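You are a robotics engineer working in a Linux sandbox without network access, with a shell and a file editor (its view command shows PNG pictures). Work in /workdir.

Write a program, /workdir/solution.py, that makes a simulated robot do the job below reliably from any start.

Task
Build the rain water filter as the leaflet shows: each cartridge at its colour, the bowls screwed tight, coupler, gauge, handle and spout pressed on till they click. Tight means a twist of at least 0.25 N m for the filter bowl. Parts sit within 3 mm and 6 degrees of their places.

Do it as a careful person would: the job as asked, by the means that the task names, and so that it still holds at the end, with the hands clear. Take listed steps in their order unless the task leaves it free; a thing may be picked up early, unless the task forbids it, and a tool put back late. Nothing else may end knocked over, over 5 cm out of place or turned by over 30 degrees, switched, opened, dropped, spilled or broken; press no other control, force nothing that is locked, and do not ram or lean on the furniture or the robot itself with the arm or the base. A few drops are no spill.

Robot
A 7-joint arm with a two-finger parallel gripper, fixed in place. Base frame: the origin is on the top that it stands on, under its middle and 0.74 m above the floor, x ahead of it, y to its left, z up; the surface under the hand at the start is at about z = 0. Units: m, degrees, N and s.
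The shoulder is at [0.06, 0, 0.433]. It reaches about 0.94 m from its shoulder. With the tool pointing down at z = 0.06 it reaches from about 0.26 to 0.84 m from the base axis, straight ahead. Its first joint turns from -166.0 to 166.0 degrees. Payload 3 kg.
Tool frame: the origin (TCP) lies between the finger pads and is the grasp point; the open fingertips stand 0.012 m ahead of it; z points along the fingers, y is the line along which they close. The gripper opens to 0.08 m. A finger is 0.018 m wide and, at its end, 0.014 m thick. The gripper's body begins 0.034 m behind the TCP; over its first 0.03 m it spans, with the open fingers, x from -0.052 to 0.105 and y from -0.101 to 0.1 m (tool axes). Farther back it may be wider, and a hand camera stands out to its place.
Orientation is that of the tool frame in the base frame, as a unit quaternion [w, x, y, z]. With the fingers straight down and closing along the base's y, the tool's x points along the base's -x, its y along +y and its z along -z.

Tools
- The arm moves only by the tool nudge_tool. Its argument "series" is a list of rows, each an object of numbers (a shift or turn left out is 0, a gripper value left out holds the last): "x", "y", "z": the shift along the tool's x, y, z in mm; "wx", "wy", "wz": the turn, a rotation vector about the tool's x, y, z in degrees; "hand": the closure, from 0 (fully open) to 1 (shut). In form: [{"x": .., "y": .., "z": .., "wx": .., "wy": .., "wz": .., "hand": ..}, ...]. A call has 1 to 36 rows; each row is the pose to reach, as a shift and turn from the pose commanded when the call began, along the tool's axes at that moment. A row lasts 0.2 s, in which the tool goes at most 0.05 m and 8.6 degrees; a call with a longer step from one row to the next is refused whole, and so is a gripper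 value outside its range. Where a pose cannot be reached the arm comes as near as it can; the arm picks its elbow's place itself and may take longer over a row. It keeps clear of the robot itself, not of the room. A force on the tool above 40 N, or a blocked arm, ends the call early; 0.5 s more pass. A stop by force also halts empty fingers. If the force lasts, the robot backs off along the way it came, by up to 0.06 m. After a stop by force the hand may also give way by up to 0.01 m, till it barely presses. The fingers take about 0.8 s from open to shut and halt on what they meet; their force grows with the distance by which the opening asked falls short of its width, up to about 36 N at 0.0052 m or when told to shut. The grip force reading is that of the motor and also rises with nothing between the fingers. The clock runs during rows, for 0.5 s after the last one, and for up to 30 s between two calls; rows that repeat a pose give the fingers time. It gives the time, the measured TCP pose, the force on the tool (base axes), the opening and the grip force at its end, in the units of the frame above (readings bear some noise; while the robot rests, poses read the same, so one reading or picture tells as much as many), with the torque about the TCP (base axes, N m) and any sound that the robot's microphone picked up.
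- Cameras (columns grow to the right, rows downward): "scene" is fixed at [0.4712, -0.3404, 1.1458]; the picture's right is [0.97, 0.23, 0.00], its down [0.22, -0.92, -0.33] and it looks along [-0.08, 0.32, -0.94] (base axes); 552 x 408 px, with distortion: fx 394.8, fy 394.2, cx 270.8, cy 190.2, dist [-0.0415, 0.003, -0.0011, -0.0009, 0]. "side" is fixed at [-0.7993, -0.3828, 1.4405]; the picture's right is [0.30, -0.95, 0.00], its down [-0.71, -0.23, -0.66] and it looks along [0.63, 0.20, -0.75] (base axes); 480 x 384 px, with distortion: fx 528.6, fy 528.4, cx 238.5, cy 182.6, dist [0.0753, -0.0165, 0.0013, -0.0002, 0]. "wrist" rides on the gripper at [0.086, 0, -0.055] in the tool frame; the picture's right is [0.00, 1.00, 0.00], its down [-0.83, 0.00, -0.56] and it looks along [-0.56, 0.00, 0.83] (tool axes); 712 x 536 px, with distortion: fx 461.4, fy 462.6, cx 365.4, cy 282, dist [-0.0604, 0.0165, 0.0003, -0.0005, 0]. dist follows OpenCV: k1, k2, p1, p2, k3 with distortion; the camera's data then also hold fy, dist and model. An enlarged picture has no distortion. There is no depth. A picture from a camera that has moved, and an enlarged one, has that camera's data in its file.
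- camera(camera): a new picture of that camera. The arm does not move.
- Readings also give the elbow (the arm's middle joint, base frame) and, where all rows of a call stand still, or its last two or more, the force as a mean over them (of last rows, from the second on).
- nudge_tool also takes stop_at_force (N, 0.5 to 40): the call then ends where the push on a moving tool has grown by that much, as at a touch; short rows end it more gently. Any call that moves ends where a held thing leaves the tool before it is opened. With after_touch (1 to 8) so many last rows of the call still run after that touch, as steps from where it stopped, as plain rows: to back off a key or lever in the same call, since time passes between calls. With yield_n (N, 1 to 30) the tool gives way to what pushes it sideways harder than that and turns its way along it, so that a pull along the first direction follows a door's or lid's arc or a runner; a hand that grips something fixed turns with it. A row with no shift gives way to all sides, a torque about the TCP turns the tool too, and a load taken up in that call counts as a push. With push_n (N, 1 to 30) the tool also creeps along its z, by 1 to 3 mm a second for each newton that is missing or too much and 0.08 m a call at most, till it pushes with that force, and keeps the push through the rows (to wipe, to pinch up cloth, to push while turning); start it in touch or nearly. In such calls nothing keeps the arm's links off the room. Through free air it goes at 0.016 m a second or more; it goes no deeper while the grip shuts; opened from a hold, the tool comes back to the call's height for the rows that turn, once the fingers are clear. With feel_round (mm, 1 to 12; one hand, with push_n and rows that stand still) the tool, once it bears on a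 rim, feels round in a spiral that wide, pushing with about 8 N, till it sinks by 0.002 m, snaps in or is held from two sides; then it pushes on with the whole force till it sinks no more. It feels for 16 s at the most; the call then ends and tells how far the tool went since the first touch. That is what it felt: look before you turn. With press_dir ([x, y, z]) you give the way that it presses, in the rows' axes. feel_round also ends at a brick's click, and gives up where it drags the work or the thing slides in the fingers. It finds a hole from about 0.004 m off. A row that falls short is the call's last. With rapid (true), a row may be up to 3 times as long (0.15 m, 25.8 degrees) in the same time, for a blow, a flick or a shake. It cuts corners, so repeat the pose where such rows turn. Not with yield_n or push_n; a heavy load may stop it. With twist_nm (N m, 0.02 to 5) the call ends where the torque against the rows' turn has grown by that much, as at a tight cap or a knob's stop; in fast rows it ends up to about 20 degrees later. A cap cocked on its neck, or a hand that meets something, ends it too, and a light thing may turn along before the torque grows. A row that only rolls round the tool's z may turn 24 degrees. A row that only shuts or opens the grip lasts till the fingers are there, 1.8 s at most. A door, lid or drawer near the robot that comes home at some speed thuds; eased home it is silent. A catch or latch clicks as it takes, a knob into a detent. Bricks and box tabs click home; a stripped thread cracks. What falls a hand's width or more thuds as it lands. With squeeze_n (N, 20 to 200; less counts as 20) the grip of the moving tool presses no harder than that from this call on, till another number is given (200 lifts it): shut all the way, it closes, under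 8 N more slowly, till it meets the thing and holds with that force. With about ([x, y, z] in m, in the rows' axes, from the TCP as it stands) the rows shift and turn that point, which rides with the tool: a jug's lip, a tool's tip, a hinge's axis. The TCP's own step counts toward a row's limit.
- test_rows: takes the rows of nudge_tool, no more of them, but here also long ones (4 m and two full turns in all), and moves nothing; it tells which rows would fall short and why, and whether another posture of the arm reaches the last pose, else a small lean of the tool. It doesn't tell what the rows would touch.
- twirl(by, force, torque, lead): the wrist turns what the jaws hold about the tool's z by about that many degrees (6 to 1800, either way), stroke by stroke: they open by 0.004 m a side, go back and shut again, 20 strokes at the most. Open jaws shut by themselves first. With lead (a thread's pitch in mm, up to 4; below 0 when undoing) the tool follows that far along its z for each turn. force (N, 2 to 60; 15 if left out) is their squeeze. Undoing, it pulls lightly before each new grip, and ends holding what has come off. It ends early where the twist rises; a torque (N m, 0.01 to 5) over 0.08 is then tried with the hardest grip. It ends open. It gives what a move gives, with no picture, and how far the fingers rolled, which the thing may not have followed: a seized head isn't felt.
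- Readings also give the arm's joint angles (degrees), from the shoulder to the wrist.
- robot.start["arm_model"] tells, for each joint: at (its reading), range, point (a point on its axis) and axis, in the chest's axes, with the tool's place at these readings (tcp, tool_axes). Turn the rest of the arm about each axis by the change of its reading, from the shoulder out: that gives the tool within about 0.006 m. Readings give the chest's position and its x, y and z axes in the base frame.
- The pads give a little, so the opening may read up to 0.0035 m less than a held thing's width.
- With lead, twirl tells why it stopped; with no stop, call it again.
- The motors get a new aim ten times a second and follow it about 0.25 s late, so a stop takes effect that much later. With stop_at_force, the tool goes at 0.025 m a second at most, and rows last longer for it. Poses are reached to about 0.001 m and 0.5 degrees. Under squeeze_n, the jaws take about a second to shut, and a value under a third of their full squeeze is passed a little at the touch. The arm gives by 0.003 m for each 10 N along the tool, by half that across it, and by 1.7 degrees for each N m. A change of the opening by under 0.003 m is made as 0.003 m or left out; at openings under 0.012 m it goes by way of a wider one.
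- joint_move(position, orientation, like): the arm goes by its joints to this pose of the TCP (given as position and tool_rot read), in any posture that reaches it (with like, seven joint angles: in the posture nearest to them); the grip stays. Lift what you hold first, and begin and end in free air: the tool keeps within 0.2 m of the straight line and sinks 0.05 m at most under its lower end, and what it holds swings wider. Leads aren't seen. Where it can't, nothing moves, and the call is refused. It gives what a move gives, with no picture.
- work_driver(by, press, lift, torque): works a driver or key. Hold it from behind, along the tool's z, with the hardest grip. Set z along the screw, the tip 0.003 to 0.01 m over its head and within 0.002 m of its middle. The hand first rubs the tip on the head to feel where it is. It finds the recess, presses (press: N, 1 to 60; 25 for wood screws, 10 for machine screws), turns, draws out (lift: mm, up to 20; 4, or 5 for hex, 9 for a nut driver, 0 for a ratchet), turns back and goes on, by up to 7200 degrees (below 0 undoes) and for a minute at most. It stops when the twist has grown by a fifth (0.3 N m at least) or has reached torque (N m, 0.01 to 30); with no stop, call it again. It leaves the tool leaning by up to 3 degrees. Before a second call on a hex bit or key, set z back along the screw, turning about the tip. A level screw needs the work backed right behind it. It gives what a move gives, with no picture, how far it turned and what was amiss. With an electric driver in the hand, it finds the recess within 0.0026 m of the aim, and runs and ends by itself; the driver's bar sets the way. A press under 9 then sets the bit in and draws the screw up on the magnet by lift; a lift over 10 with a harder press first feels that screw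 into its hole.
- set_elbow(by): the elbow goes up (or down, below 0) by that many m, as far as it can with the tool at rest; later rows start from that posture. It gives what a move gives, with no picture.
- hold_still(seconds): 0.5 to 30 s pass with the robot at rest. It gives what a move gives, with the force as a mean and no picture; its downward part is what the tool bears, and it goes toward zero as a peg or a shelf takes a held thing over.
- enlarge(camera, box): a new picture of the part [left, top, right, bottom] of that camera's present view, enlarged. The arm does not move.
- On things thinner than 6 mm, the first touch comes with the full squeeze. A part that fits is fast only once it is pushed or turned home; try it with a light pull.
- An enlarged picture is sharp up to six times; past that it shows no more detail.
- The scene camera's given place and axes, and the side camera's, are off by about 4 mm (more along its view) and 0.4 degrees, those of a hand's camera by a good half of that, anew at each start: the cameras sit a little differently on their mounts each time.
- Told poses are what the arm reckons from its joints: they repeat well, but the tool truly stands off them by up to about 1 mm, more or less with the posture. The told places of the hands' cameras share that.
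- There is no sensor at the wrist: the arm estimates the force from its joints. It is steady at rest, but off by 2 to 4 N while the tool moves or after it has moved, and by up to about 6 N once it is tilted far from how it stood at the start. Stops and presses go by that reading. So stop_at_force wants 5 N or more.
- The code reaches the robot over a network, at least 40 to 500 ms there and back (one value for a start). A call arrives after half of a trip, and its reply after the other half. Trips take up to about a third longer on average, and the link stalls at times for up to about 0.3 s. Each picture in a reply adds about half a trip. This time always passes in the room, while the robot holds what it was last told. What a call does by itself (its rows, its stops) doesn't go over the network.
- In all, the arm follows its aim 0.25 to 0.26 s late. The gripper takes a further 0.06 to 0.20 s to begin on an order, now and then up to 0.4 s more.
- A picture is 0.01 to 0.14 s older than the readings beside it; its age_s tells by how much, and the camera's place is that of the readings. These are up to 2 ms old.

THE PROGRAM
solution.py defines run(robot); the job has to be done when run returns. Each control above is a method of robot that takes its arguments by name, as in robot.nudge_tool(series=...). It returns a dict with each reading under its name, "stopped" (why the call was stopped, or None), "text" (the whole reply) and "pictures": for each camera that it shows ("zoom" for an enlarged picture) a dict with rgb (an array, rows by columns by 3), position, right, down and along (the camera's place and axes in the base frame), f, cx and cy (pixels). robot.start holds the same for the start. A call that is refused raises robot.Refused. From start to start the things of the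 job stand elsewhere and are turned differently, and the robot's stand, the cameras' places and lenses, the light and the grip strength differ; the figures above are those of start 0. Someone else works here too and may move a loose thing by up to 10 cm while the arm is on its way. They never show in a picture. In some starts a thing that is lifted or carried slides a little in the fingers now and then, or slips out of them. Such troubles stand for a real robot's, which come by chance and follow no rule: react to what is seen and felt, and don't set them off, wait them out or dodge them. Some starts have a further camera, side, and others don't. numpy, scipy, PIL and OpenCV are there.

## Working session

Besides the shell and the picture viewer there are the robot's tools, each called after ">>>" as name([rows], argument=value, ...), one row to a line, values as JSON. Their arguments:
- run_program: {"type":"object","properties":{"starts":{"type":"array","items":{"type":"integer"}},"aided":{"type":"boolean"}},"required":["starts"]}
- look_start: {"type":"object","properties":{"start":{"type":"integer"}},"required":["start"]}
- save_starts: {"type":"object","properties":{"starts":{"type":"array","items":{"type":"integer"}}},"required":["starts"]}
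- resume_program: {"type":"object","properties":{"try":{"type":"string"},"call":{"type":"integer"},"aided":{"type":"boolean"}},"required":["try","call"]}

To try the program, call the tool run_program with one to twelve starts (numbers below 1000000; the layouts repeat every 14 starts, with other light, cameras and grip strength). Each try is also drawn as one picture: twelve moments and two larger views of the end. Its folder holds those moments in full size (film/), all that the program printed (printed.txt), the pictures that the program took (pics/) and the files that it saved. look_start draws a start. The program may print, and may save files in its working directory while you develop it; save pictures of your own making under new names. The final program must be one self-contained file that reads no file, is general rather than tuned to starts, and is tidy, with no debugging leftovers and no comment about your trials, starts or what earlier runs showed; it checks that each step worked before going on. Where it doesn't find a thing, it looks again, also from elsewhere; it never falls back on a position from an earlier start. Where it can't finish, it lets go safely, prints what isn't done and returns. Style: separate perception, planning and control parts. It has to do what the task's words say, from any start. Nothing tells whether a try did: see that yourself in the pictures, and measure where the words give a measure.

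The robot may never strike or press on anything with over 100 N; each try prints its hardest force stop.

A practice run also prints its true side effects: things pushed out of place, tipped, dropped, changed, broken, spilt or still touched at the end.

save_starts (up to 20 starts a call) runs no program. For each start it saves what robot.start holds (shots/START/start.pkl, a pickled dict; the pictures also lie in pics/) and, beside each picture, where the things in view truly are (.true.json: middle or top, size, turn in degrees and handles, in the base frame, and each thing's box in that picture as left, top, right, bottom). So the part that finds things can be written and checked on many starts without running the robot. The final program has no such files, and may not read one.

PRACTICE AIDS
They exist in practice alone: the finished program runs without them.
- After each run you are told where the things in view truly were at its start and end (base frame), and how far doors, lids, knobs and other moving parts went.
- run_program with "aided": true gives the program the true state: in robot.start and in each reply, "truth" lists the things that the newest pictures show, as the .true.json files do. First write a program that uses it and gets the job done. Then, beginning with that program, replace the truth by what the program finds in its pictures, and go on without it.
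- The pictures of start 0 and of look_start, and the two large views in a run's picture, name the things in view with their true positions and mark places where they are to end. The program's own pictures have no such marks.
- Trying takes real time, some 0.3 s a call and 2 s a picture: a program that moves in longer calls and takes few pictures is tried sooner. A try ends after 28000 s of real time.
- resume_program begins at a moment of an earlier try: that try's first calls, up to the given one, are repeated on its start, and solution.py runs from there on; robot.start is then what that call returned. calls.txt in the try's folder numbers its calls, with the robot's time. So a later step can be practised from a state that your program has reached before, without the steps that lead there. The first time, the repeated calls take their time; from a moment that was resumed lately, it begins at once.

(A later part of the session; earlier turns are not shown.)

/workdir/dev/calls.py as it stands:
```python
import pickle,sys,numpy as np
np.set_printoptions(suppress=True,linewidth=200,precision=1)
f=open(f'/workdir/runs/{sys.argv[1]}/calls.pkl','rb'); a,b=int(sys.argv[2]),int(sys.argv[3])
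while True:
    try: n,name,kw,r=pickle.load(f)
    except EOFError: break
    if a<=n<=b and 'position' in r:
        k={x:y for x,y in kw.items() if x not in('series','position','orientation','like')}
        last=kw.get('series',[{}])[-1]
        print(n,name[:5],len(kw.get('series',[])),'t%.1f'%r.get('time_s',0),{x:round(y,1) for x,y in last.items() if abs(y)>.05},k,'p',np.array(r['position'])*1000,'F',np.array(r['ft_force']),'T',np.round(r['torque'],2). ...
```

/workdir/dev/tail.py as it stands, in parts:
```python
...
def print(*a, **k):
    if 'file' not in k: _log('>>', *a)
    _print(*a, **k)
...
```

>>> run_program(starts=[70,71,72,76,78,80])

```text
start 70: the program ran to its end; ended at 1872 s after 847 calls; force stops 0; side effects: none; picture: runs/039_start70/film.png
truly, at the start (base frame, m): bowl seal middle [0.58, 0.041, 0.018], turned -145.0 degrees; mesh cartridge middle [0.751, 0.2, 0.045], turned -179.0 degrees; cartridge plug middle [0.172, 0.025, 0.014], turned -131.0 degrees; bowl seal middle [0.502, -0.014, 0.018], turned -145.0 degrees; sediment cartridge middle [0.682, 0.086, 0.045], turned -41.0 degrees; cartridge plug middle [0.335, -0.185, 0.014], turned -76.0 degrees; bowl seal middle [0.424, -0.068, 0.018], turned -145.0 degrees; carbon cartridge middle [0.525, 0.295, 0.045], turned -40.0 degrees; cartridge plug middle [0.15, -0.371, 0.014], turned -161.0 degrees; inlet strainer middle [0.091, -0.385, 0.014], turned -139.0 degrees; filter bowl middle [0.616, 0.222, 0.065], turned -173.0 degrees; filter bowl middle [0.732, 0.352, 0.029], turned -59.0 degrees; filter bowl middle [0.881, 0.241, 0.029], turned -100.0 degrees; hose coupler middle [0.22, -0.177, 0.062], turned -131.0 degrees; pressure gauge middle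 [0.133, -0.183, 0.028], turned -131.0 degrees; tap handle middle [0.092, -0.23, 0.041], turned -131.0 degrees
truly, at the end (base frame, m): bowl seal middle [0.446, 0.142, 0.042], turned -61.0 degrees; mesh cartridge middle [0.446, 0.142, 0.103], turned -80.0 degrees; cartridge plug middle [0.311, 0.006, 0.152], turned 37.0 degrees; bowl seal middle [0.377, 0.074, 0.042], turned -46.0 degrees; sediment cartridge middle [0.378, 0.074, 0.103], turned -86.0 degrees; cartridge plug middle [0.377, 0.075, 0.152], turned -22.0 degrees; bowl seal middle [0.31, 0.007, 0.042], turned -110.0 degrees; carbon cartridge middle [0.311, 0.007, 0.103], turned -121.0 degrees; cartridge plug middle [0.446, 0.141, 0.152], turned -36.0 degrees; filter bowl middle [0.311, 0.007, 0.11], turned -8.0 degrees; filter bowl middle [0.378, 0.074, 0.11], turned 132.0 degrees; filter bowl middle [0.445, 0.141, 0.11], turned 178.0 degrees; hose coupler middle [0.525, 0.182, 0.087], turned -51.0 degrees; pressure gauge middle [0.486, 0.221, 0.061], turned -136.0 degrees; tap handle middle [0.281, -0.066, 0.068], turned -135.0 degrees; swan neck spout middle [0.212, -0.017, 0.123], turned -135.0 degrees
gauge: no way there
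The filter is built.

start 71: the program ran to its end; ended at 1750 s after 783 calls; force stops 0; side effects: none; picture: runs/039_start71/film.png
truly, at the start (base frame, m): bowl seal middle [0.349, 0.503, 0.018], turned -94.0 degrees; mesh cartridge middle [0.167, 0.605, 0.045], turned -71.0 degrees; cartridge plug middle [0.355, 0.248, 0.014], turned -13.0 degrees; bowl seal middle [0.342, 0.408, 0.018], turned -94.0 degrees; sediment cartridge middle [0.298, 0.592, 0.045], turned -62.0 degrees; cartridge plug middle [0.363, 0.091, 0.014], turned 152.0 degrees; bowl seal middle [0.334, 0.313, 0.018], turned -94.0 degrees; carbon cartridge middle [-0.02, 0.485, 0.045], turned -132.0 degrees; cartridge plug middle [0.402, 0.019, 0.014], turned 93.0 degrees; inlet strainer middle [0.361, -0.076, 0.014], turned -115.0 degrees; filter bowl middle [0.094, 0.733, 0.029], turned 69.0 degrees; filter bowl middle [0.246, 0.826, 0.029], turned -115.0 degrees; filter bowl middle [0.304, 0.687, 0.065], turned -68.0 degrees; hose coupler middle [0.296, -0.029, 0.062], turned -90.0 degrees; pressure gauge middle [0.234, -0.09, 0.028], turned -90.0 degrees; tap handle middle [0.234, -0.152, 0.041], turned -90.0 degrees
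truly, at the end (base frame, m): bowl seal middle [0.215, 0.416, 0.042], turned -165.0 degrees; mesh cartridge middle [0.215, 0.415, 0.103], turned 17.0 degrees; cartridge plug middle [0.215, 0.225, 0.152], turned 46.0 degrees; bowl seal middle [0.215, 0.32, 0.042], turned -45.0 degrees; sediment cartridge middle [0.215, 0.319, 0.103], turned -86.0 degrees; cartridge plug middle [0.214, 0.319, 0.152], turned -171.0 degrees; bowl seal middle [0.214, 0.224, 0.042], turned 90.0 degrees; carbon cartridge middle [0.215, 0.224, 0.103], turned -177.0 degrees; cartridge plug middle [0.214, 0.415, 0.152], turned 123.0 degrees; inlet strainer middle [0.243, 0.499, 0.076], turned -25.0 degrees; filter bowl middle [0.215, 0.32, 0.11], turned -130.0 degrees; filter bowl middle [0.215, 0.415, 0.11], turned -122.0 degrees; filter bowl middle [0.215, 0.225, 0.11], turned -76.0 degrees; hose coupler middle [0.243, 0.5, 0.087], turned -38.0 degrees; pressure gauge middle [0.187, 0.5, 0.061], turned -91.0 degrees; tap handle middle [0.245, 0.152, 0.068], turned -90.0 degrees
spout: it is not where it was
The filter is built.

start 72: the program ran to its end; ended at 2059 s after 987 calls; force stops 10, the hardest at 45 N; side effects: none; picture: runs/039_start72/film.png
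truly, at the start (base frame, m): bowl seal middle [0.364, 0.267, 0.018], turned -100.0 degrees; mesh cartridge middle [0.254, 0.526, 0.045], turned -7.0 degrees; cartridge plug middle [0.141, -0.165, 0.014], turned -84.0 degrees; bowl seal middle [0.348, 0.173, 0.018], turned -100.0 degrees; sediment cartridge middle [0.321, 0.373, 0.045], turned 5.0 degrees; cartridge plug middle [0.408, -0.076, 0.014], turned 98.0 degrees; bowl seal middle [0.332, 0.08, 0.018], turned -100.0 degrees; carbon cartridge middle [0.026, 0.282, 0.045], turned -175.0 degrees; cartridge plug middle [0.059, -0.336, 0.029], turned -97.0 degrees; inlet strainer middle [0.4, -0.227, 0.014], turned 30.0 degrees; filter bowl middle [-0.033, 0.404, 0.029], turned -8.0 degrees; filter bowl middle [0.089, 0.565, 0.029], turned 86.0 degrees; filter bowl middle [0.346, 0.571, 0.029], turned 78.0 degrees; hose coupler middle [0.197, -0.228, 0.062], turned -97.0 degrees; pressure gauge middle [0.128, -0.282, 0.028], turned -97.0 degrees; tap handle middle [0.12, -0.344, 0.041], turned -97.0 degrees
truly, at the end (base frame, m): bowl seal middle [0.214, 0.214, 0.042], turned 114.0 degrees; mesh cartridge middle [0.215, 0.216, 0.103], turned -18.0 degrees; cartridge plug middle [0.214, 0.12, 0.152], turned 44.0 degrees; bowl seal middle [0.215, 0.12, 0.042], turned 128.0 degrees; sediment cartridge middle [0.214, 0.12, 0.103], turned 1.0 degrees; cartridge plug middle [0.215, 0.026, 0.152], turned 160.0 degrees; bowl seal middle [0.214, 0.025, 0.042], turned -119.0 degrees; carbon cartridge middle [0.215, 0.026, 0.103], turned 95.0 degrees; cartridge plug middle [0.215, 0.215, 0.152], turned 56.0 degrees; inlet strainer middle [0.243, 0.3, 0.076], turned 109.0 degrees; filter bowl middle [0.215, 0.025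, 0.11], turned 161.0 degrees; filter bowl middle [0.215, 0.12, 0.11], turned -137.0 degrees; filter bowl middle [0.215, 0.215, 0.11], turned -136.0 degrees; hose coupler middle [0.243, 0.3, 0.087], turned 29.0 degrees; pressure gauge middle [0.187, 0.3, 0.061], turned -89.0 degrees; tap handle middle [0.245, -0.048, 0.068], turned -90.0 degrees
plug 3: it lies otherwise than it seemed
plug 3: it lies otherwise than it seemed
plug 2: it is not where it was
The filter is built.

start 76: the program ran to its end; ended at 2165 s after 982 calls; force stops 1, the hardest at 40 N; side effects: none; picture: runs/039_start76/film.png
truly, at the start (base frame, m): bowl seal middle [0.562, 0.024, 0.018], turned -133.0 degrees; mesh cartridge middle [0.626, 0.231, 0.045], turned -170.0 degrees; cartridge plug middle [0.181, -0.069, 0.014], turned 37.0 degrees; bowl seal middle [0.497, -0.045, 0.018], turned -133.0 degrees; sediment cartridge middle [0.665, 0.082, 0.045], turned -135.0 degrees; cartridge plug middle [0.19, 0.04, 0.014], turned 16.0 degrees; bowl seal middle [0.432, -0.115, 0.018], turned -133.0 degrees; carbon cartridge middle [0.449, 0.361, 0.045], turned 93.0 degrees; cartridge plug middle [0.24, -0.124, 0.014], turned -30.0 degrees; inlet strainer middle [0.264, -0.221, 0.01], turned 169.0 degrees; filter bowl middle [0.699, 0.401, 0.029], turned -143.0 degrees; filter bowl middle [0.811, 0.354, 0.029], turned 74.0 degrees; filter bowl middle [0.769, 0.193, 0.029], turned 158.0 degrees; hose coupler middle [0.186, -0.246, 0.062], turned -144.0 degrees; pressure gauge middle [0.1, -0.232, 0.028], turned -144.0 degrees; tap handle middle [0.05, -0.269, 0.041], turned -144.0 degrees
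truly, at the end (base frame, m): bowl seal middle [0.446, 0.142, 0.042], turned -36.0 degrees; mesh cartridge middle [0.445, 0.141, 0.103], turned -173.0 degrees; cartridge plug middle [0.446, 0.142, 0.152], turned 99.0 degrees; bowl seal middle [0.378, 0.074, 0.042], turned 151.0 degrees; sediment cartridge middle [0.378, 0.074, 0.103], turned -125.0 degrees; cartridge plug middle [0.312, 0.007, 0.152], turned 173.0 degrees; bowl seal middle [0.31, 0.007, 0.042], turned 59.0 degrees; carbon cartridge middle [0.311, 0.007, 0.103], turned 57.0 degrees; cartridge plug middle [0.378, 0.075, 0.152], turned 80.0 degrees; inlet strainer middle [0.525, 0.182, 0.076], turned -18.0 degrees; filter bowl middle [0.378, 0.074, 0.11], turned -167.0 degrees; filter bowl middle [0.445, 0.141, 0.11], turned -174.0 degrees; filter bowl middle [0.311, 0.007, 0.11], turned 132.0 degrees; hose coupler middle [0.525, 0.182, 0.087], turned -59.0 degrees; pressure gauge middle [0.486, 0.221, 0.061], turned -136.0 degrees; tap handle middle [0.281, -0.066, 0.068], turned -135.0 degrees
cartridge 1: it is not where it was
bowl 3: it does not go in
gauge: it is not where it was
The filter is built.

start 78: the program ran to its end; ended at 2093 s after 913 calls; force stops 0; side effects: none; picture: runs/039_start78/film.png
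truly, at the start (base frame, m): bowl seal middle [0.562, 0.02, 0.018], turned -149.0 degrees; mesh cartridge middle [0.572, 0.278, 0.045], turned 39.0 degrees; cartridge plug middle [0.29, 0.102, 0.014], turned 114.0 degrees; bowl seal middle [0.481, -0.029, 0.018], turned -149.0 degrees; sediment cartridge middle [0.63, 0.135, 0.045], turned 3.0 degrees; cartridge plug middle [0.279, -0.153, 0.014], turned -95.0 degrees; bowl seal middle [0.4, -0.079, 0.018], turned -149.0 degrees; carbon cartridge middle [0.446, 0.296, 0.045], turned -101.0 degrees; cartridge plug middle [0.187, 0.006, 0.014], turned 4.0 degrees; inlet strainer middle [0.31, -0.27, 0.014], turned 57.0 degrees; filter bowl middle [0.68, 0.491, 0.029], turned 120.0 degrees; filter bowl middle [0.619, 0.348, 0.029], turned -54.0 degrees; filter bowl middle [0.757, 0.25, 0.029], turned -98.0 degrees; hose coupler middle [0.207, -0.205, 0.062], turned -122.0 degrees; pressure gauge middle [0.121, -0.224, 0.028], turned -122.0 degrees; tap handle middle [0.088, -0.277, 0.041], turned -122.0 degrees
truly, at the end (base frame, m): bowl seal middle [0.445, 0.142, 0.042], turned 155.0 degrees; mesh cartridge middle [0.445, 0.141, 0.103], turned 13.0 degrees; cartridge plug middle [0.31, 0.008, 0.152], turned -32.0 degrees; bowl seal middle [0.379, 0.075, 0.042], turned 23.0 degrees; sediment cartridge middle [0.378, 0.074, 0.103], turned 41.0 degrees; cartridge plug middle [0.445, 0.141, 0.152], turned -10.0 degrees; bowl seal middle [0.31, 0.007, 0.042], turned -79.0 degrees; carbon cartridge middle [0.311, 0.007, 0.103], turned -122.0 degrees; cartridge plug middle [0.377, 0.075, 0.152], turned -67.0 degrees; inlet strainer middle [0.525, 0.182, 0.076], turned 144.0 degrees; filter bowl middle [0.445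, 0.142, 0.11], turned 34.0 degrees; filter bowl middle [0.311, 0.007, 0.11], turned 132.0 degrees; filter bowl middle [0.378, 0.074, 0.11], turned -167.0 degrees; hose coupler middle [0.525, 0.182, 0.087], turned 121.0 degrees; pressure gauge middle [0.486, 0.221, 0.061], turned -137.0 degrees; tap handle middle [0.281, -0.066, 0.068], turned -135.0 degrees
bowl 1: it is not yet home
gauge: it is not where it was
gauge: it lies otherwise than it seemed
The filter is built.

start 80: the program ran to its end; ended at 1852 s after 798 calls; force stops 0; side effects: none; picture: runs/039_start80/film.png
truly, at the start (base frame, m): bowl seal middle [0.572, -0.323, 0.018], turned -175.0 degrees; mesh cartridge middle [0.804, -0.217, 0.045], turned -153.0 degrees; cartridge plug middle [0.178, -0.409, 0.014], turned -122.0 degrees; bowl seal middle [0.477, -0.332, 0.018], turned -175.0 degrees; sediment cartridge middle [0.675, -0.319, 0.045], turned 11.0 degrees; cartridge plug middle [0.189, -0.175, 0.014], turned 118.0 degrees; bowl seal middle [0.383, -0.341, 0.018], turned -175.0 degrees; carbon cartridge middle [0.685, -0.086, 0.045], turned 172.0 degrees; cartridge plug middle [0.225, -0.301, 0.014], turned -7.0 degrees; inlet strainer middle [0.313, -0.349, 0.014], turned -127.0 degrees; filter bowl middle [0.879, -0.114, 0.029], turned -29.0 degrees; filter bowl middle [0.889, -0.3, 0.065], turned -161.0 degrees; filter bowl middle [0.806, -0.347, 0.029], turned 119.0 degrees; hose coupler middle [0.128, -0.277, 0.062], turned -177.0 degrees; pressure gauge middle [0.063, -0.218, 0.028], turned -177.0 degrees; tap handle middle [0.001, -0.221, 0.041], turned -177.0 degrees
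truly, at the end (base frame, m): bowl seal middle [0.566, -0.215, 0.042], turned -67.0 degrees; mesh cartridge middle [0.564, -0.215, 0.103], turned -72.0 degrees; cartridge plug middle [0.565, -0.215, 0.152], turned -41.0 degrees; bowl seal middle [0.471, -0.216, 0.042], turned -94.0 degrees; sediment cartridge middle [0.469, -0.215, 0.103], turned 88.0 degrees; cartridge plug middle [0.469, -0.215, 0.152], turned -101.0 degrees; bowl seal middle [0.376, -0.216, 0.042], turned 73.0 degrees; carbon cartridge middle [0.374, -0.215, 0.103], turned -115.0 degrees; cartridge plug middle [0.375, -0.216, 0.152], turned -145.0 degrees; inlet strainer middle [0.649, -0.243, 0.076], turned 67.0 degrees; filter bowl middle [0.47, -0.215, 0.11], turned 150.0 degrees; filter bowl middle [0.565, -0.215, 0.11], turned -178.0 degrees; filter bowl middle [0.375, -0.215, 0.11], turned 88.0 degrees; hose coupler middle [0.65, -0.243, 0.087], turned -151.0 degrees; pressure gauge middle [0.65, -0.187, 0.061], turned 180.0 degrees; tap handle middle [0.302, -0.245, 0.068], turned 180.0 degrees
The filter is built.
```

```bash
cd /workdir && cat > dev/stops.py <<'E'
import pickle,sys
for run in sys.argv[1:]:
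    f=open(f'/workdir/runs/{run}/calls.pkl','rb')
    while True:
        try: n,name,kw,r=pickle.load(f)
        except EOFError: break
        s=r.get('stopped') or ''
        if 'its limit' in s or 'block' in s: print(run,n,name,r['position'],s[:75])
E
python dev/stops.py 039_start72 039_start76; grep -h -E "=====|>>" runs/039_start72/log.txt | cut -c1-70 | tr '\n' '|'
```

```text
039_start72 718 nudge_tool [0.2156, 0.1202, 0.1581] stopped in row 1: the force on the tool passed its limit at 40 N (the readi
039_start72 719 nudge_tool [0.2154, 0.12, 0.1583] stopped in row 1: the force on the tool passed its limit at 43 N (the readi
039_start72 720 nudge_tool [0.2152, 0.1195, 0.1587] stopped in row 1: the force on the tool passed its limit at 43 N (the readi
039_start72 721 nudge_tool [0.2151, 0.1193, 0.159] stopped in row 1: the force on the tool passed its limit at 43 N (the readi
039_start72 722 nudge_tool [0.215, 0.1195, 0.1595] stopped in row 1: the force on the tool passed its limit at 45 N (the readi
039_start72 723 nudge_tool [0.2148, 0.1193, 0.1599] stopped in row 1: the force on the tool passed its limit at 43 N (the readi
039_start72 724 nudge_tool [0.2147, 0.1192, 0.16] stopped in row 1: the force on the tool passed its limit at 45 N (the readi
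039_start72 725 nudge_tool [0.2146, 0.119, 0.1601] stopped in row 1: the force on the tool passed its limit at 42 N (the readi
039_start72 726 nudge_tool [0.2148, 0.1191, 0.1599] stopped in row 1: the force on the tool passed its limit at 45 N (the readi
039_start72 728 nudge_tool [0.2149, 0.1192, 0.1621] stopped in row 3: the force on the tool passed its limit at 45 N (the readi
039_start76 287 nudge_tool [0.472, 0.1329, 0.0701] stopped in row 28: the force on the tool passed its limit at 40 N (the read
   0    0 ===== survey [113 MB]|  58  210 ===== clearing [723 MB]| 100  309 ===== seal 3 [723 MB]| 159  405 ===== seal 2 [723 MB]| 214  488 ===== seal 1 [723 MB]| 267  566 ===== cartridge 3 [723 MB]| 294  614 ===== cartridge 2 [723 MB]| 319  666 ===== cartridge 1 [723 MB]| 345  726 ===== plug 3 [723 MB]| 351  733 >> plug 3: it lies otherwise than it seemed| 352  733 ===== plug 3 [723 MB]| 357  741 >> plug 3: it lies otherwise than it seemed| 358  742 ===== plug 3 [723 MB]| 410  839 ===== plug 2 [723 MB]| 416  848 >> plug 2: it is not where it was| 417  849 ===== plug 2 [723 MB]| 452  913 ===== plug 1 [723 MB]| 486  971 ===== bowl 3 [752 MB]| 627 1195 ===== bowl 2 [752 MB]| 730 1412 ===== bowl 1 [752 MB]| 823 1589 ===== strainer [752 MB]| 856 1648 ===== coupler [752 MB]| 885 1712 ===== gauge [752 MB]| 923 1771 ===== spout [752 MB]| 956 1874 ===== handle [752 MB]| 987 1924 ===== withdrawing [752 MB]| 987 1924 >> The filter is built.|
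```

```bash
cd /workdir && for s in 70 71 76 78; do echo "--- $s"; grep -B7 -A3 ">> [a-z]" runs/039_start$s/log.txt | grep -v twist | cut -c1-170; done
```

```text
--- 70
 715 1466 correction manifold [ 0.05  0.15 -0.06] [ 0.03  0.03 -0.06]
 717 1475 nudge_tool STOP stopped in row 35: the force on the tool changed by as much as was ask None F [-1.7, -0.1, 1.0] p [0.5268, 0.183, 0.0938]
 720 1479 nudge_tool STOP None snap F [-6.5, -2.2, 17.6] p [0.5268, 0.1828, 0.0925]
 720 1479 press limit 30.0 load [-4.8 -3.3 17.5] over floor 6.4
 725 1485 correction manifold [ 0.21  0.31 -0.47] [ 0.02 -0.   -0.06]
 725 1486 height_at coupler 0.6
 725 1486 ===== gauge [734 MB]
 726 1490 >> gauge: no way there
 726 1490 ===== gauge [734 MB]
 731 1496 enter cost 3.1 tilt 15 w 40 pitch 15 p [ 133. -183.   42.] q [ -65.   19.  -17.  153. -156.  -25. -185.]
 732 1498 find_again gauge [ 132.9 -182.8    9.5] d [ 0.1 -0.1  0.7] tilt 0
--- 71
 707 1495 nudge_tool STOP None snap F [1.0, -4.4, 17.8] p [0.1863, 0.4997, 0.0761]
 707 1495 press limit 30.0 load [-0.3 -4.6 18.8] over floor 6.7
 713 1503 correction manifold [0. 0. 0.] [0. 0. 0.]
 713 1503 height_at gauge 0.2
 713 1503 ===== spout [737 MB]
 718 1551 enter cost 1.4 tilt 58 w 10 pitch 60 p [ 294. -143.   88.] q [  8.  -1. -11. 162. -54.  68. -17.]
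 719 1552 find_again spout None
 719 1552 >> spout: it is not where it was
 720 1553 ===== spout [737 MB]
 723 1557 study spout [ 296. -180.   86.] doubt True shade 0.00
 723 1557 find_parts missing []
--- 76
 356  807 nudge_tool STOP stopped in row 28: the force on the tool changed by as much as was ask None F [-0.6, 0.5, 0.7] p [0.3796, 0.0741, 0.1323]
 359  810 press limit 12.0 load [-2.4  1.3 13.9] over floor 6.5
 363  815 correction manifold [-0.21 -0.08 -0.43] [ 0.15  0.01 -0.08]
 363  815 height_at cartridge -1.6
 363  815 ===== cartridge 1 [977 MB]
 365  818 enter cost 0.0 tilt 0 w 38 pitch 0 p [626. 231.  74.] q [ 22.  34.  -0. 113.   0.  33. -97.]
 366  820 find_again cartridge None
 366  820 >> cartridge 1: it is not where it was
 367  822 ===== cartridge 1 [977 MB]
 369  824 study cartridge [626. 230.  45.] doubt True shade -0.41
 369  824 find_parts missing []
--
 518 1079 correction manifold [ 0.87 -0.31  0.17] [ 0.06 -0.07 -0.21]
 520 1085 fit_held bowl 0.60 d [ 0.2  0.1 -0.3] [0. 0. 0.]
 520 1085 correction manifold [ 0.52 -0.7   0.12] [ 0.18 -0.15 -0.19]
 522 1091 nudge_tool STOP stopped in row 25: the force on the tool changed by as much as was ask None F [2.5, -0.1, 0.2] p [0.3158, 0.0025, 0.1755]
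 524 1093 press limit 8.0 load [ 2.  -1.7  9.4] over floor 2.4
 525 1097 nudge_tool STOP stopped in row 3: it sank and bears again, or is held from two sides;  None F [0.1, -0.9, 1.7] p [0.3151, 0.0033, 0.1685]
 526 1098 fit_held bowl 0.44 d [ 7.4 -0.  10.4] [-0.   6.6 -0.1]
 527 1099 >> bowl 3: it does not go in
 528 1100 nudge_tool STOP stopped in row 1: the force on the tool changed by as much as was aske None F [1.2, -0.2, -1.8] p [0.3151, 0.0034, 0.1687]
 529 1108 ===== bowl 3 [977 MB]
 531 1110 enter cost 1.1 tilt 52 w 59 pitch 52 p [315.   4. 170.] q [-18. -13.   1. 151.  22.  91.  19.]
--
 849 1780 fit_held handle 0.75 d [ 0.4 -0.2  1.4] [1.4 1.3 1.9]
 851 1788 fit_held handle 0.78 d [ 0.6 -0.2 -0.3] [-0.1 -0.7 -0.8]
 853 1791 fit_held handle 0.77 d [-0.   0.2 -0.1] [-0.1  0.1  0.4]
 855 1796 nudge_tool STOP stopped in row 19: the force on the tool changed by as much as was ask None F [2.1, -0.9, -0.8] p [0.1625, -0.5018, 0.0303]
 864 1806 enter cost 2.7 tilt 16 w 40 pitch 30 p [  97. -229.   48.] q [-29.  15. -26. 157. 148. -16.  27.]
 865 1807 find_again gauge [  86.1 -225.2   16.5] d [ 5.7 -3.8 -1.7] tilt 31
 867 1811 find_again gauge None
 867 1811 >> gauge: it is not where it was
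 868 1813 ===== gauge [977 MB]
 873 1819 study gauge [  99. -234.   28.] doubt True shade 0.00
 873 1819 find_parts missing []
--- 78
 669 1469 shut gap 58.2 force 20.7
 674 1488 correction manifold [0. 0. 0.] [0. 0. 0.]
 674 1488 height_at bowl 2.4
 674 1488 >> bowl 1: it is not yet home
 674 1488 ===== bowl 1 [758 MB]
 675 1489 correction manifold [0. 0. 0.] [0. 0. 0.]
 675 1490 height_at bowl 2.4
--
 777 1703 enter cost 0.0 tilt 0 w 40 pitch 0 p [ 200. -480.   33.] q [-75.  22.   1. 137.  -1.  22. -13.]
 778 1704 fit_held gauge 0.62 d [-0.1 -0.1 -0.3] [ 0. -0. -1.]
 780 1711 fit_held gauge 0.56 d [0.4 0.8 0.3] [-0.4  0.1 -0. ]
 782 1717 nudge_tool STOP stopped in row 19: the force on the tool changed by as much as was ask None F [0.4, 1.3, 0.2] p [0.2001, -0.4804, 0.0332]
 787 1722 enter cost 0.0 tilt 0 w 40 pitch 0 p [ 200. -480.   33.] q [-75.  22.   1. 137.  -1.  22. -73.]
 788 1723 find_again gauge [ 199.9 -481.     0.3] d [-0.1 -1.   0.3] tilt 0
 790 1727 find_again gauge None
 790 1727 >> gauge: it is not where it was
 791 1729 ===== gauge [758 MB]
 793 1732 study gauge [ 232. -422.   15.] doubt True shade 0.00
 793 1732 find_parts missing []
 795 1735 find_again gauge [ 224.8 -435.1    4.1] d [ 0.2  0.6 -0. ] tilt 56
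 795 1735 study gauge [ 232. -421.   15.] doubt False shade 0.00
 798 1740 enter cost 0.5 tilt 11 w 40 pitch 45 p [ 237. -413.   22.] q [-33.  19. -29. 150.   3.   7.  55.]
 799 1741 find_again gauge [ 225.7 -433.7    4. ] d [ 0.9  1.4 -0.1] tilt 55
 799 1741 >> gauge: it lies otherwise than it seemed
 800 1742 ===== gauge [758 MB]
 803 1745 enter cost 1.1 tilt 25 w 40 pitch 30 p [ 239. -410.   23.] q [ -4.  30. -51. 154.   0.  -5.  71.]
 804 1747 find_again gauge [ 225.9 -433.6    3.8] d [ 0.2  0.1 -0.2] tilt 55
```

```bash
cd /workdir && ls runs | tail -12 && python dev/calls.py 039_start72 700 735
```

```text
038_start59
038_start60
038_start63
038_start65
038_start68
038_start69
039_start70
039_start71
039_start72
039_start76
039_start78
039_start80
700 nudge 16 t1431.2 {'z': 0.6, 'wz': 75.0} {'twist_nm': 0.5} p [215.  119.5 157.3] F [ 2.3 -1.5  2.2] T [0.36, -0.1, 0.23] gap 58.2  
701 nudge 1 t1432.2 {'hand': 0.1} {} p [215.  119.5 157.3] F [ 0.9 -0.3  2.4] T [0.16, 0.08, 0.21] gap 68.3  
702 nudge 16 t1436.1 {'z': -0.6, 'wz': -75.5} {} p [214.7 120.8 158. ] F [-0.4 -1.   1.3] T [0.15, -0.25, -0.03] gap 68.3  
703 nudge 3 t1438.1 {'hand': 1.0} {'squeeze_n': 20.0} p [215.  119.4 158.1] F [ 4.7 -5.3  2.2] T [0.7, 0.82, -0.09] gap 57.3  
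704 nudge 16 t1441.9 {'z': 0.6, 'wz': 75.0} {'twist_nm': 0.5} p [214.7 119.7 157.5] F [-3.1 -1.5  1.9] T [0.96, -0.44, -0.03] gap 57.3  
705 nudge 1 t1443.3 {'hand': 0.1} {} p [214.7 119.7 157.4] F [-0.9 -0.4  1.5] T [0.02, -0.18, -0.01] gap 68.3  
706 nudge 15 t1446.9 {'z': -0.6, 'wz': -74.7} {} p [214.2 119.8 158.2] F [ 0.4 -0.3 -0.8] T [0.04, -0.04, -0.05] gap 68.3  
707 nudge 3 t1448.7 {'hand': 1.0} {'squeeze_n': 20.0} p [214.9 119.4 158.2] F [ 0.8  0.8 -1.3] T [-0.31, -0.92, 0.03] gap 58.2  
708 nudge 16 t1452.5 {'z': 0.6, 'wz': 75.0} {'twist_nm': 0.5} p [214.6 119.8 157.7] F [-2.2  0.6  9.6] T [0.37, -0.08, 0.05] gap 58.2  
709 nudge 1 t1453.9 {'hand': 0.1} {} p [214.6 119.8 157.7] F [ 0.1  0.4 -0.2] T [-0.09, -0.11, 0.09] gap 68.3  
710 nudge 15 t1457.5 {'z': -0.6, 'wz': -75.0} {} p [214.6 119.6 157.7] F [1.3 0.  1. ] T [0.06, 0.0, 0.08] gap 68.3  
711 nudge 3 t1459.3 {'hand': 1.0} {'squeeze_n': 20.0} p [215.1 119.4 157.9] F [0.1 0.9 8.1] T [-0.45, -0.56, 0.11] gap 58.2  
712 nudge 16 t1463.2 {'z': 0.6, 'wz': 75.0} {'twist_nm': 0.5} p [214.7 119.8 157.5] F [ 0.3 -1.   4.9] T [0.66, -0.02, -0.01] gap 58.2  
713 nudge 1 t1464.2 {'hand': 0.1} {} p [214.7 119.8 157.4] F [ 1.9 -1.1 -0.1] T [0.06, 0.08, -0.03] gap 68.3  
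714 nudge 15 t1467.8 {'z': -0.6, 'wz': -75.0} {} p [214.7 119.9 158.1] F [0.6 0.3 0.9] T [-0.06, 0.03, -0.01] gap 68.3  
715 nudge 3 t1469.6 {'hand': 1.0} {'squeeze_n': 20.0} p [215.1 119.5 158.1] F [ 0.9 -0.4  7.7] T [-0.44, -0.22, 0.06] gap 57.3  
716 nudge 16 t1470.7 {'z': 0.6, 'wz': 75.0} {'twist_nm': 0.5} p [215.7 120.5 157.9] F [0.9 3.7 2.4] T [-0.45, -0.57, -0.22] gap 57.3 stopped in row 3: the torque g 
717 nudge 3 t1471.9 {'hand': 1.0} {'squeeze_n': 200.0} p [215.7 120.4 157.9] F [-5.8  2.1 23.7] T [0.93, 0.7, -0.98] gap 57.3  
718 nudge 1 t1473.0 {'wz': 1.2} {} p [215.6 120.2 158.1] F [ 1.1 -4.2  1.2] T [0.93, 1.43, -0.88] gap 57.3 stopped in row 1: the force on 
719 nudge 1 t1474.2 {'wz': 1.2} {} p [215.4 120.  158.3] F [ 15.5  -1.2 -33.9] T [-0.55, -0.58, 0.71] gap 57.3 stopped in row 1: the force on 
720 nudge 1 t1476.5 {'wz': 1.2} {} p [215.2 119.5 158.7] F [  8.7  -4.2 -34. ] T [0.69, 0.46, -0.63] gap 57.3 stopped in row 1: the force on 
721 nudge 1 t1477.9 {'wz': 1.2} {} p [215.1 119.3 159. ] F [-4.8 -0.7 16. ] T [0.84, 1.49, -0.8] gap 57.3 stopped in row 1: the force on 
722 nudge 1 t1479.6 {'wz': 1.2} {} p [215.  119.5 159.5] F [-7.4  3.3 33. ] T [-0.04, 0.13, 0.45] gap 57.3 stopped in row 1: the force on 
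723 nudge 1 t1482.7 {'wz': 1.2} {} p [214.8 119.3 159.9] F [  8.    0.7 -30.6] T [-0.47, -0.2, -0.21] gap 57.3 stopped in row 1: the force on 
724 nudge 1 t1484.9 {'wz': 1.2} {} p [214.7 119.2 160. ] F [  9.7  -2.6 -30.5] T [-0.23, -0.16, -0.53] gap 57.3 stopped in row 1: the force on 
725 nudge 1 t1486.5 {'wz': 1.2} {} p [214.6 119.  160.1] F [2.1 1.1 9.9] T [-0.77, -1.17, 0.81] gap 57.3 stopped in row 1: the force on 
726 nudge 1 t1488.0 {'hand': 0.1} {} p [214.8 119.1 159.9] F [ 0.5 -0.2  0.3] T [0.12, -0.14, 0.06] gap 67.3 stopped in row 1: the force on 
727 nudge 2 t1489.0 {'z': -0.1, 'wz': -6.3} {} p [214.8 119.2 160.1] F [ 10.1  -1.9 -16. ] T [0.02, 0.17, -0.16] gap 58.1  
728 nudge 7 t1490.4 {'x': 2.2, 'y': -0.6, 'z': -51.9, 'wy': -1.4, 'wz': -0.5} {'stop_at_force': 25.0} p [214.9 119.2 162.1] F [ 2.5 -1.7 -3.1] T [0.26, 0.52, -0.76] gap 58.2 stopped in row 3: the force on 
729 nudge 8 t1491.6 {'x': -0.1, 'y': 0.1, 'z': -49.9} {'stop_at_force': 25.0} p [214.9 118.8 167.1] F [-1.7 -0.5 13.2] T [-0.19, -0.03, 0.15] gap 58.0 stopped in row 2: the force on 
731 nudge 1 t1494.2 {'hand': 0.1} {} p [214.9 118.8 166.7] F [0.9 1.9 0.4] T [-0.2, 0.06, -0.08] gap 72.0  
732 joint 0 t1496.3 {} {} p [549.7 397.3 322.9] F [ 1.4 -0.8 -3.8] T [0.14, -0.08, -0.03] gap 72.0  
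733 joint 0 t1498.2 {} {} p [453.1 595.9 272.3] F [ 1.5 -0.1 -0.9] T [0.22, -0.09, 0.09] gap 72.0  
734 joint 0 t1500.0 {} {} p [355.5 620.1 164.3] F [ 1.2 -0.4  3.2] T [0.23, 0.03, 0.04] gap 72.0  
```

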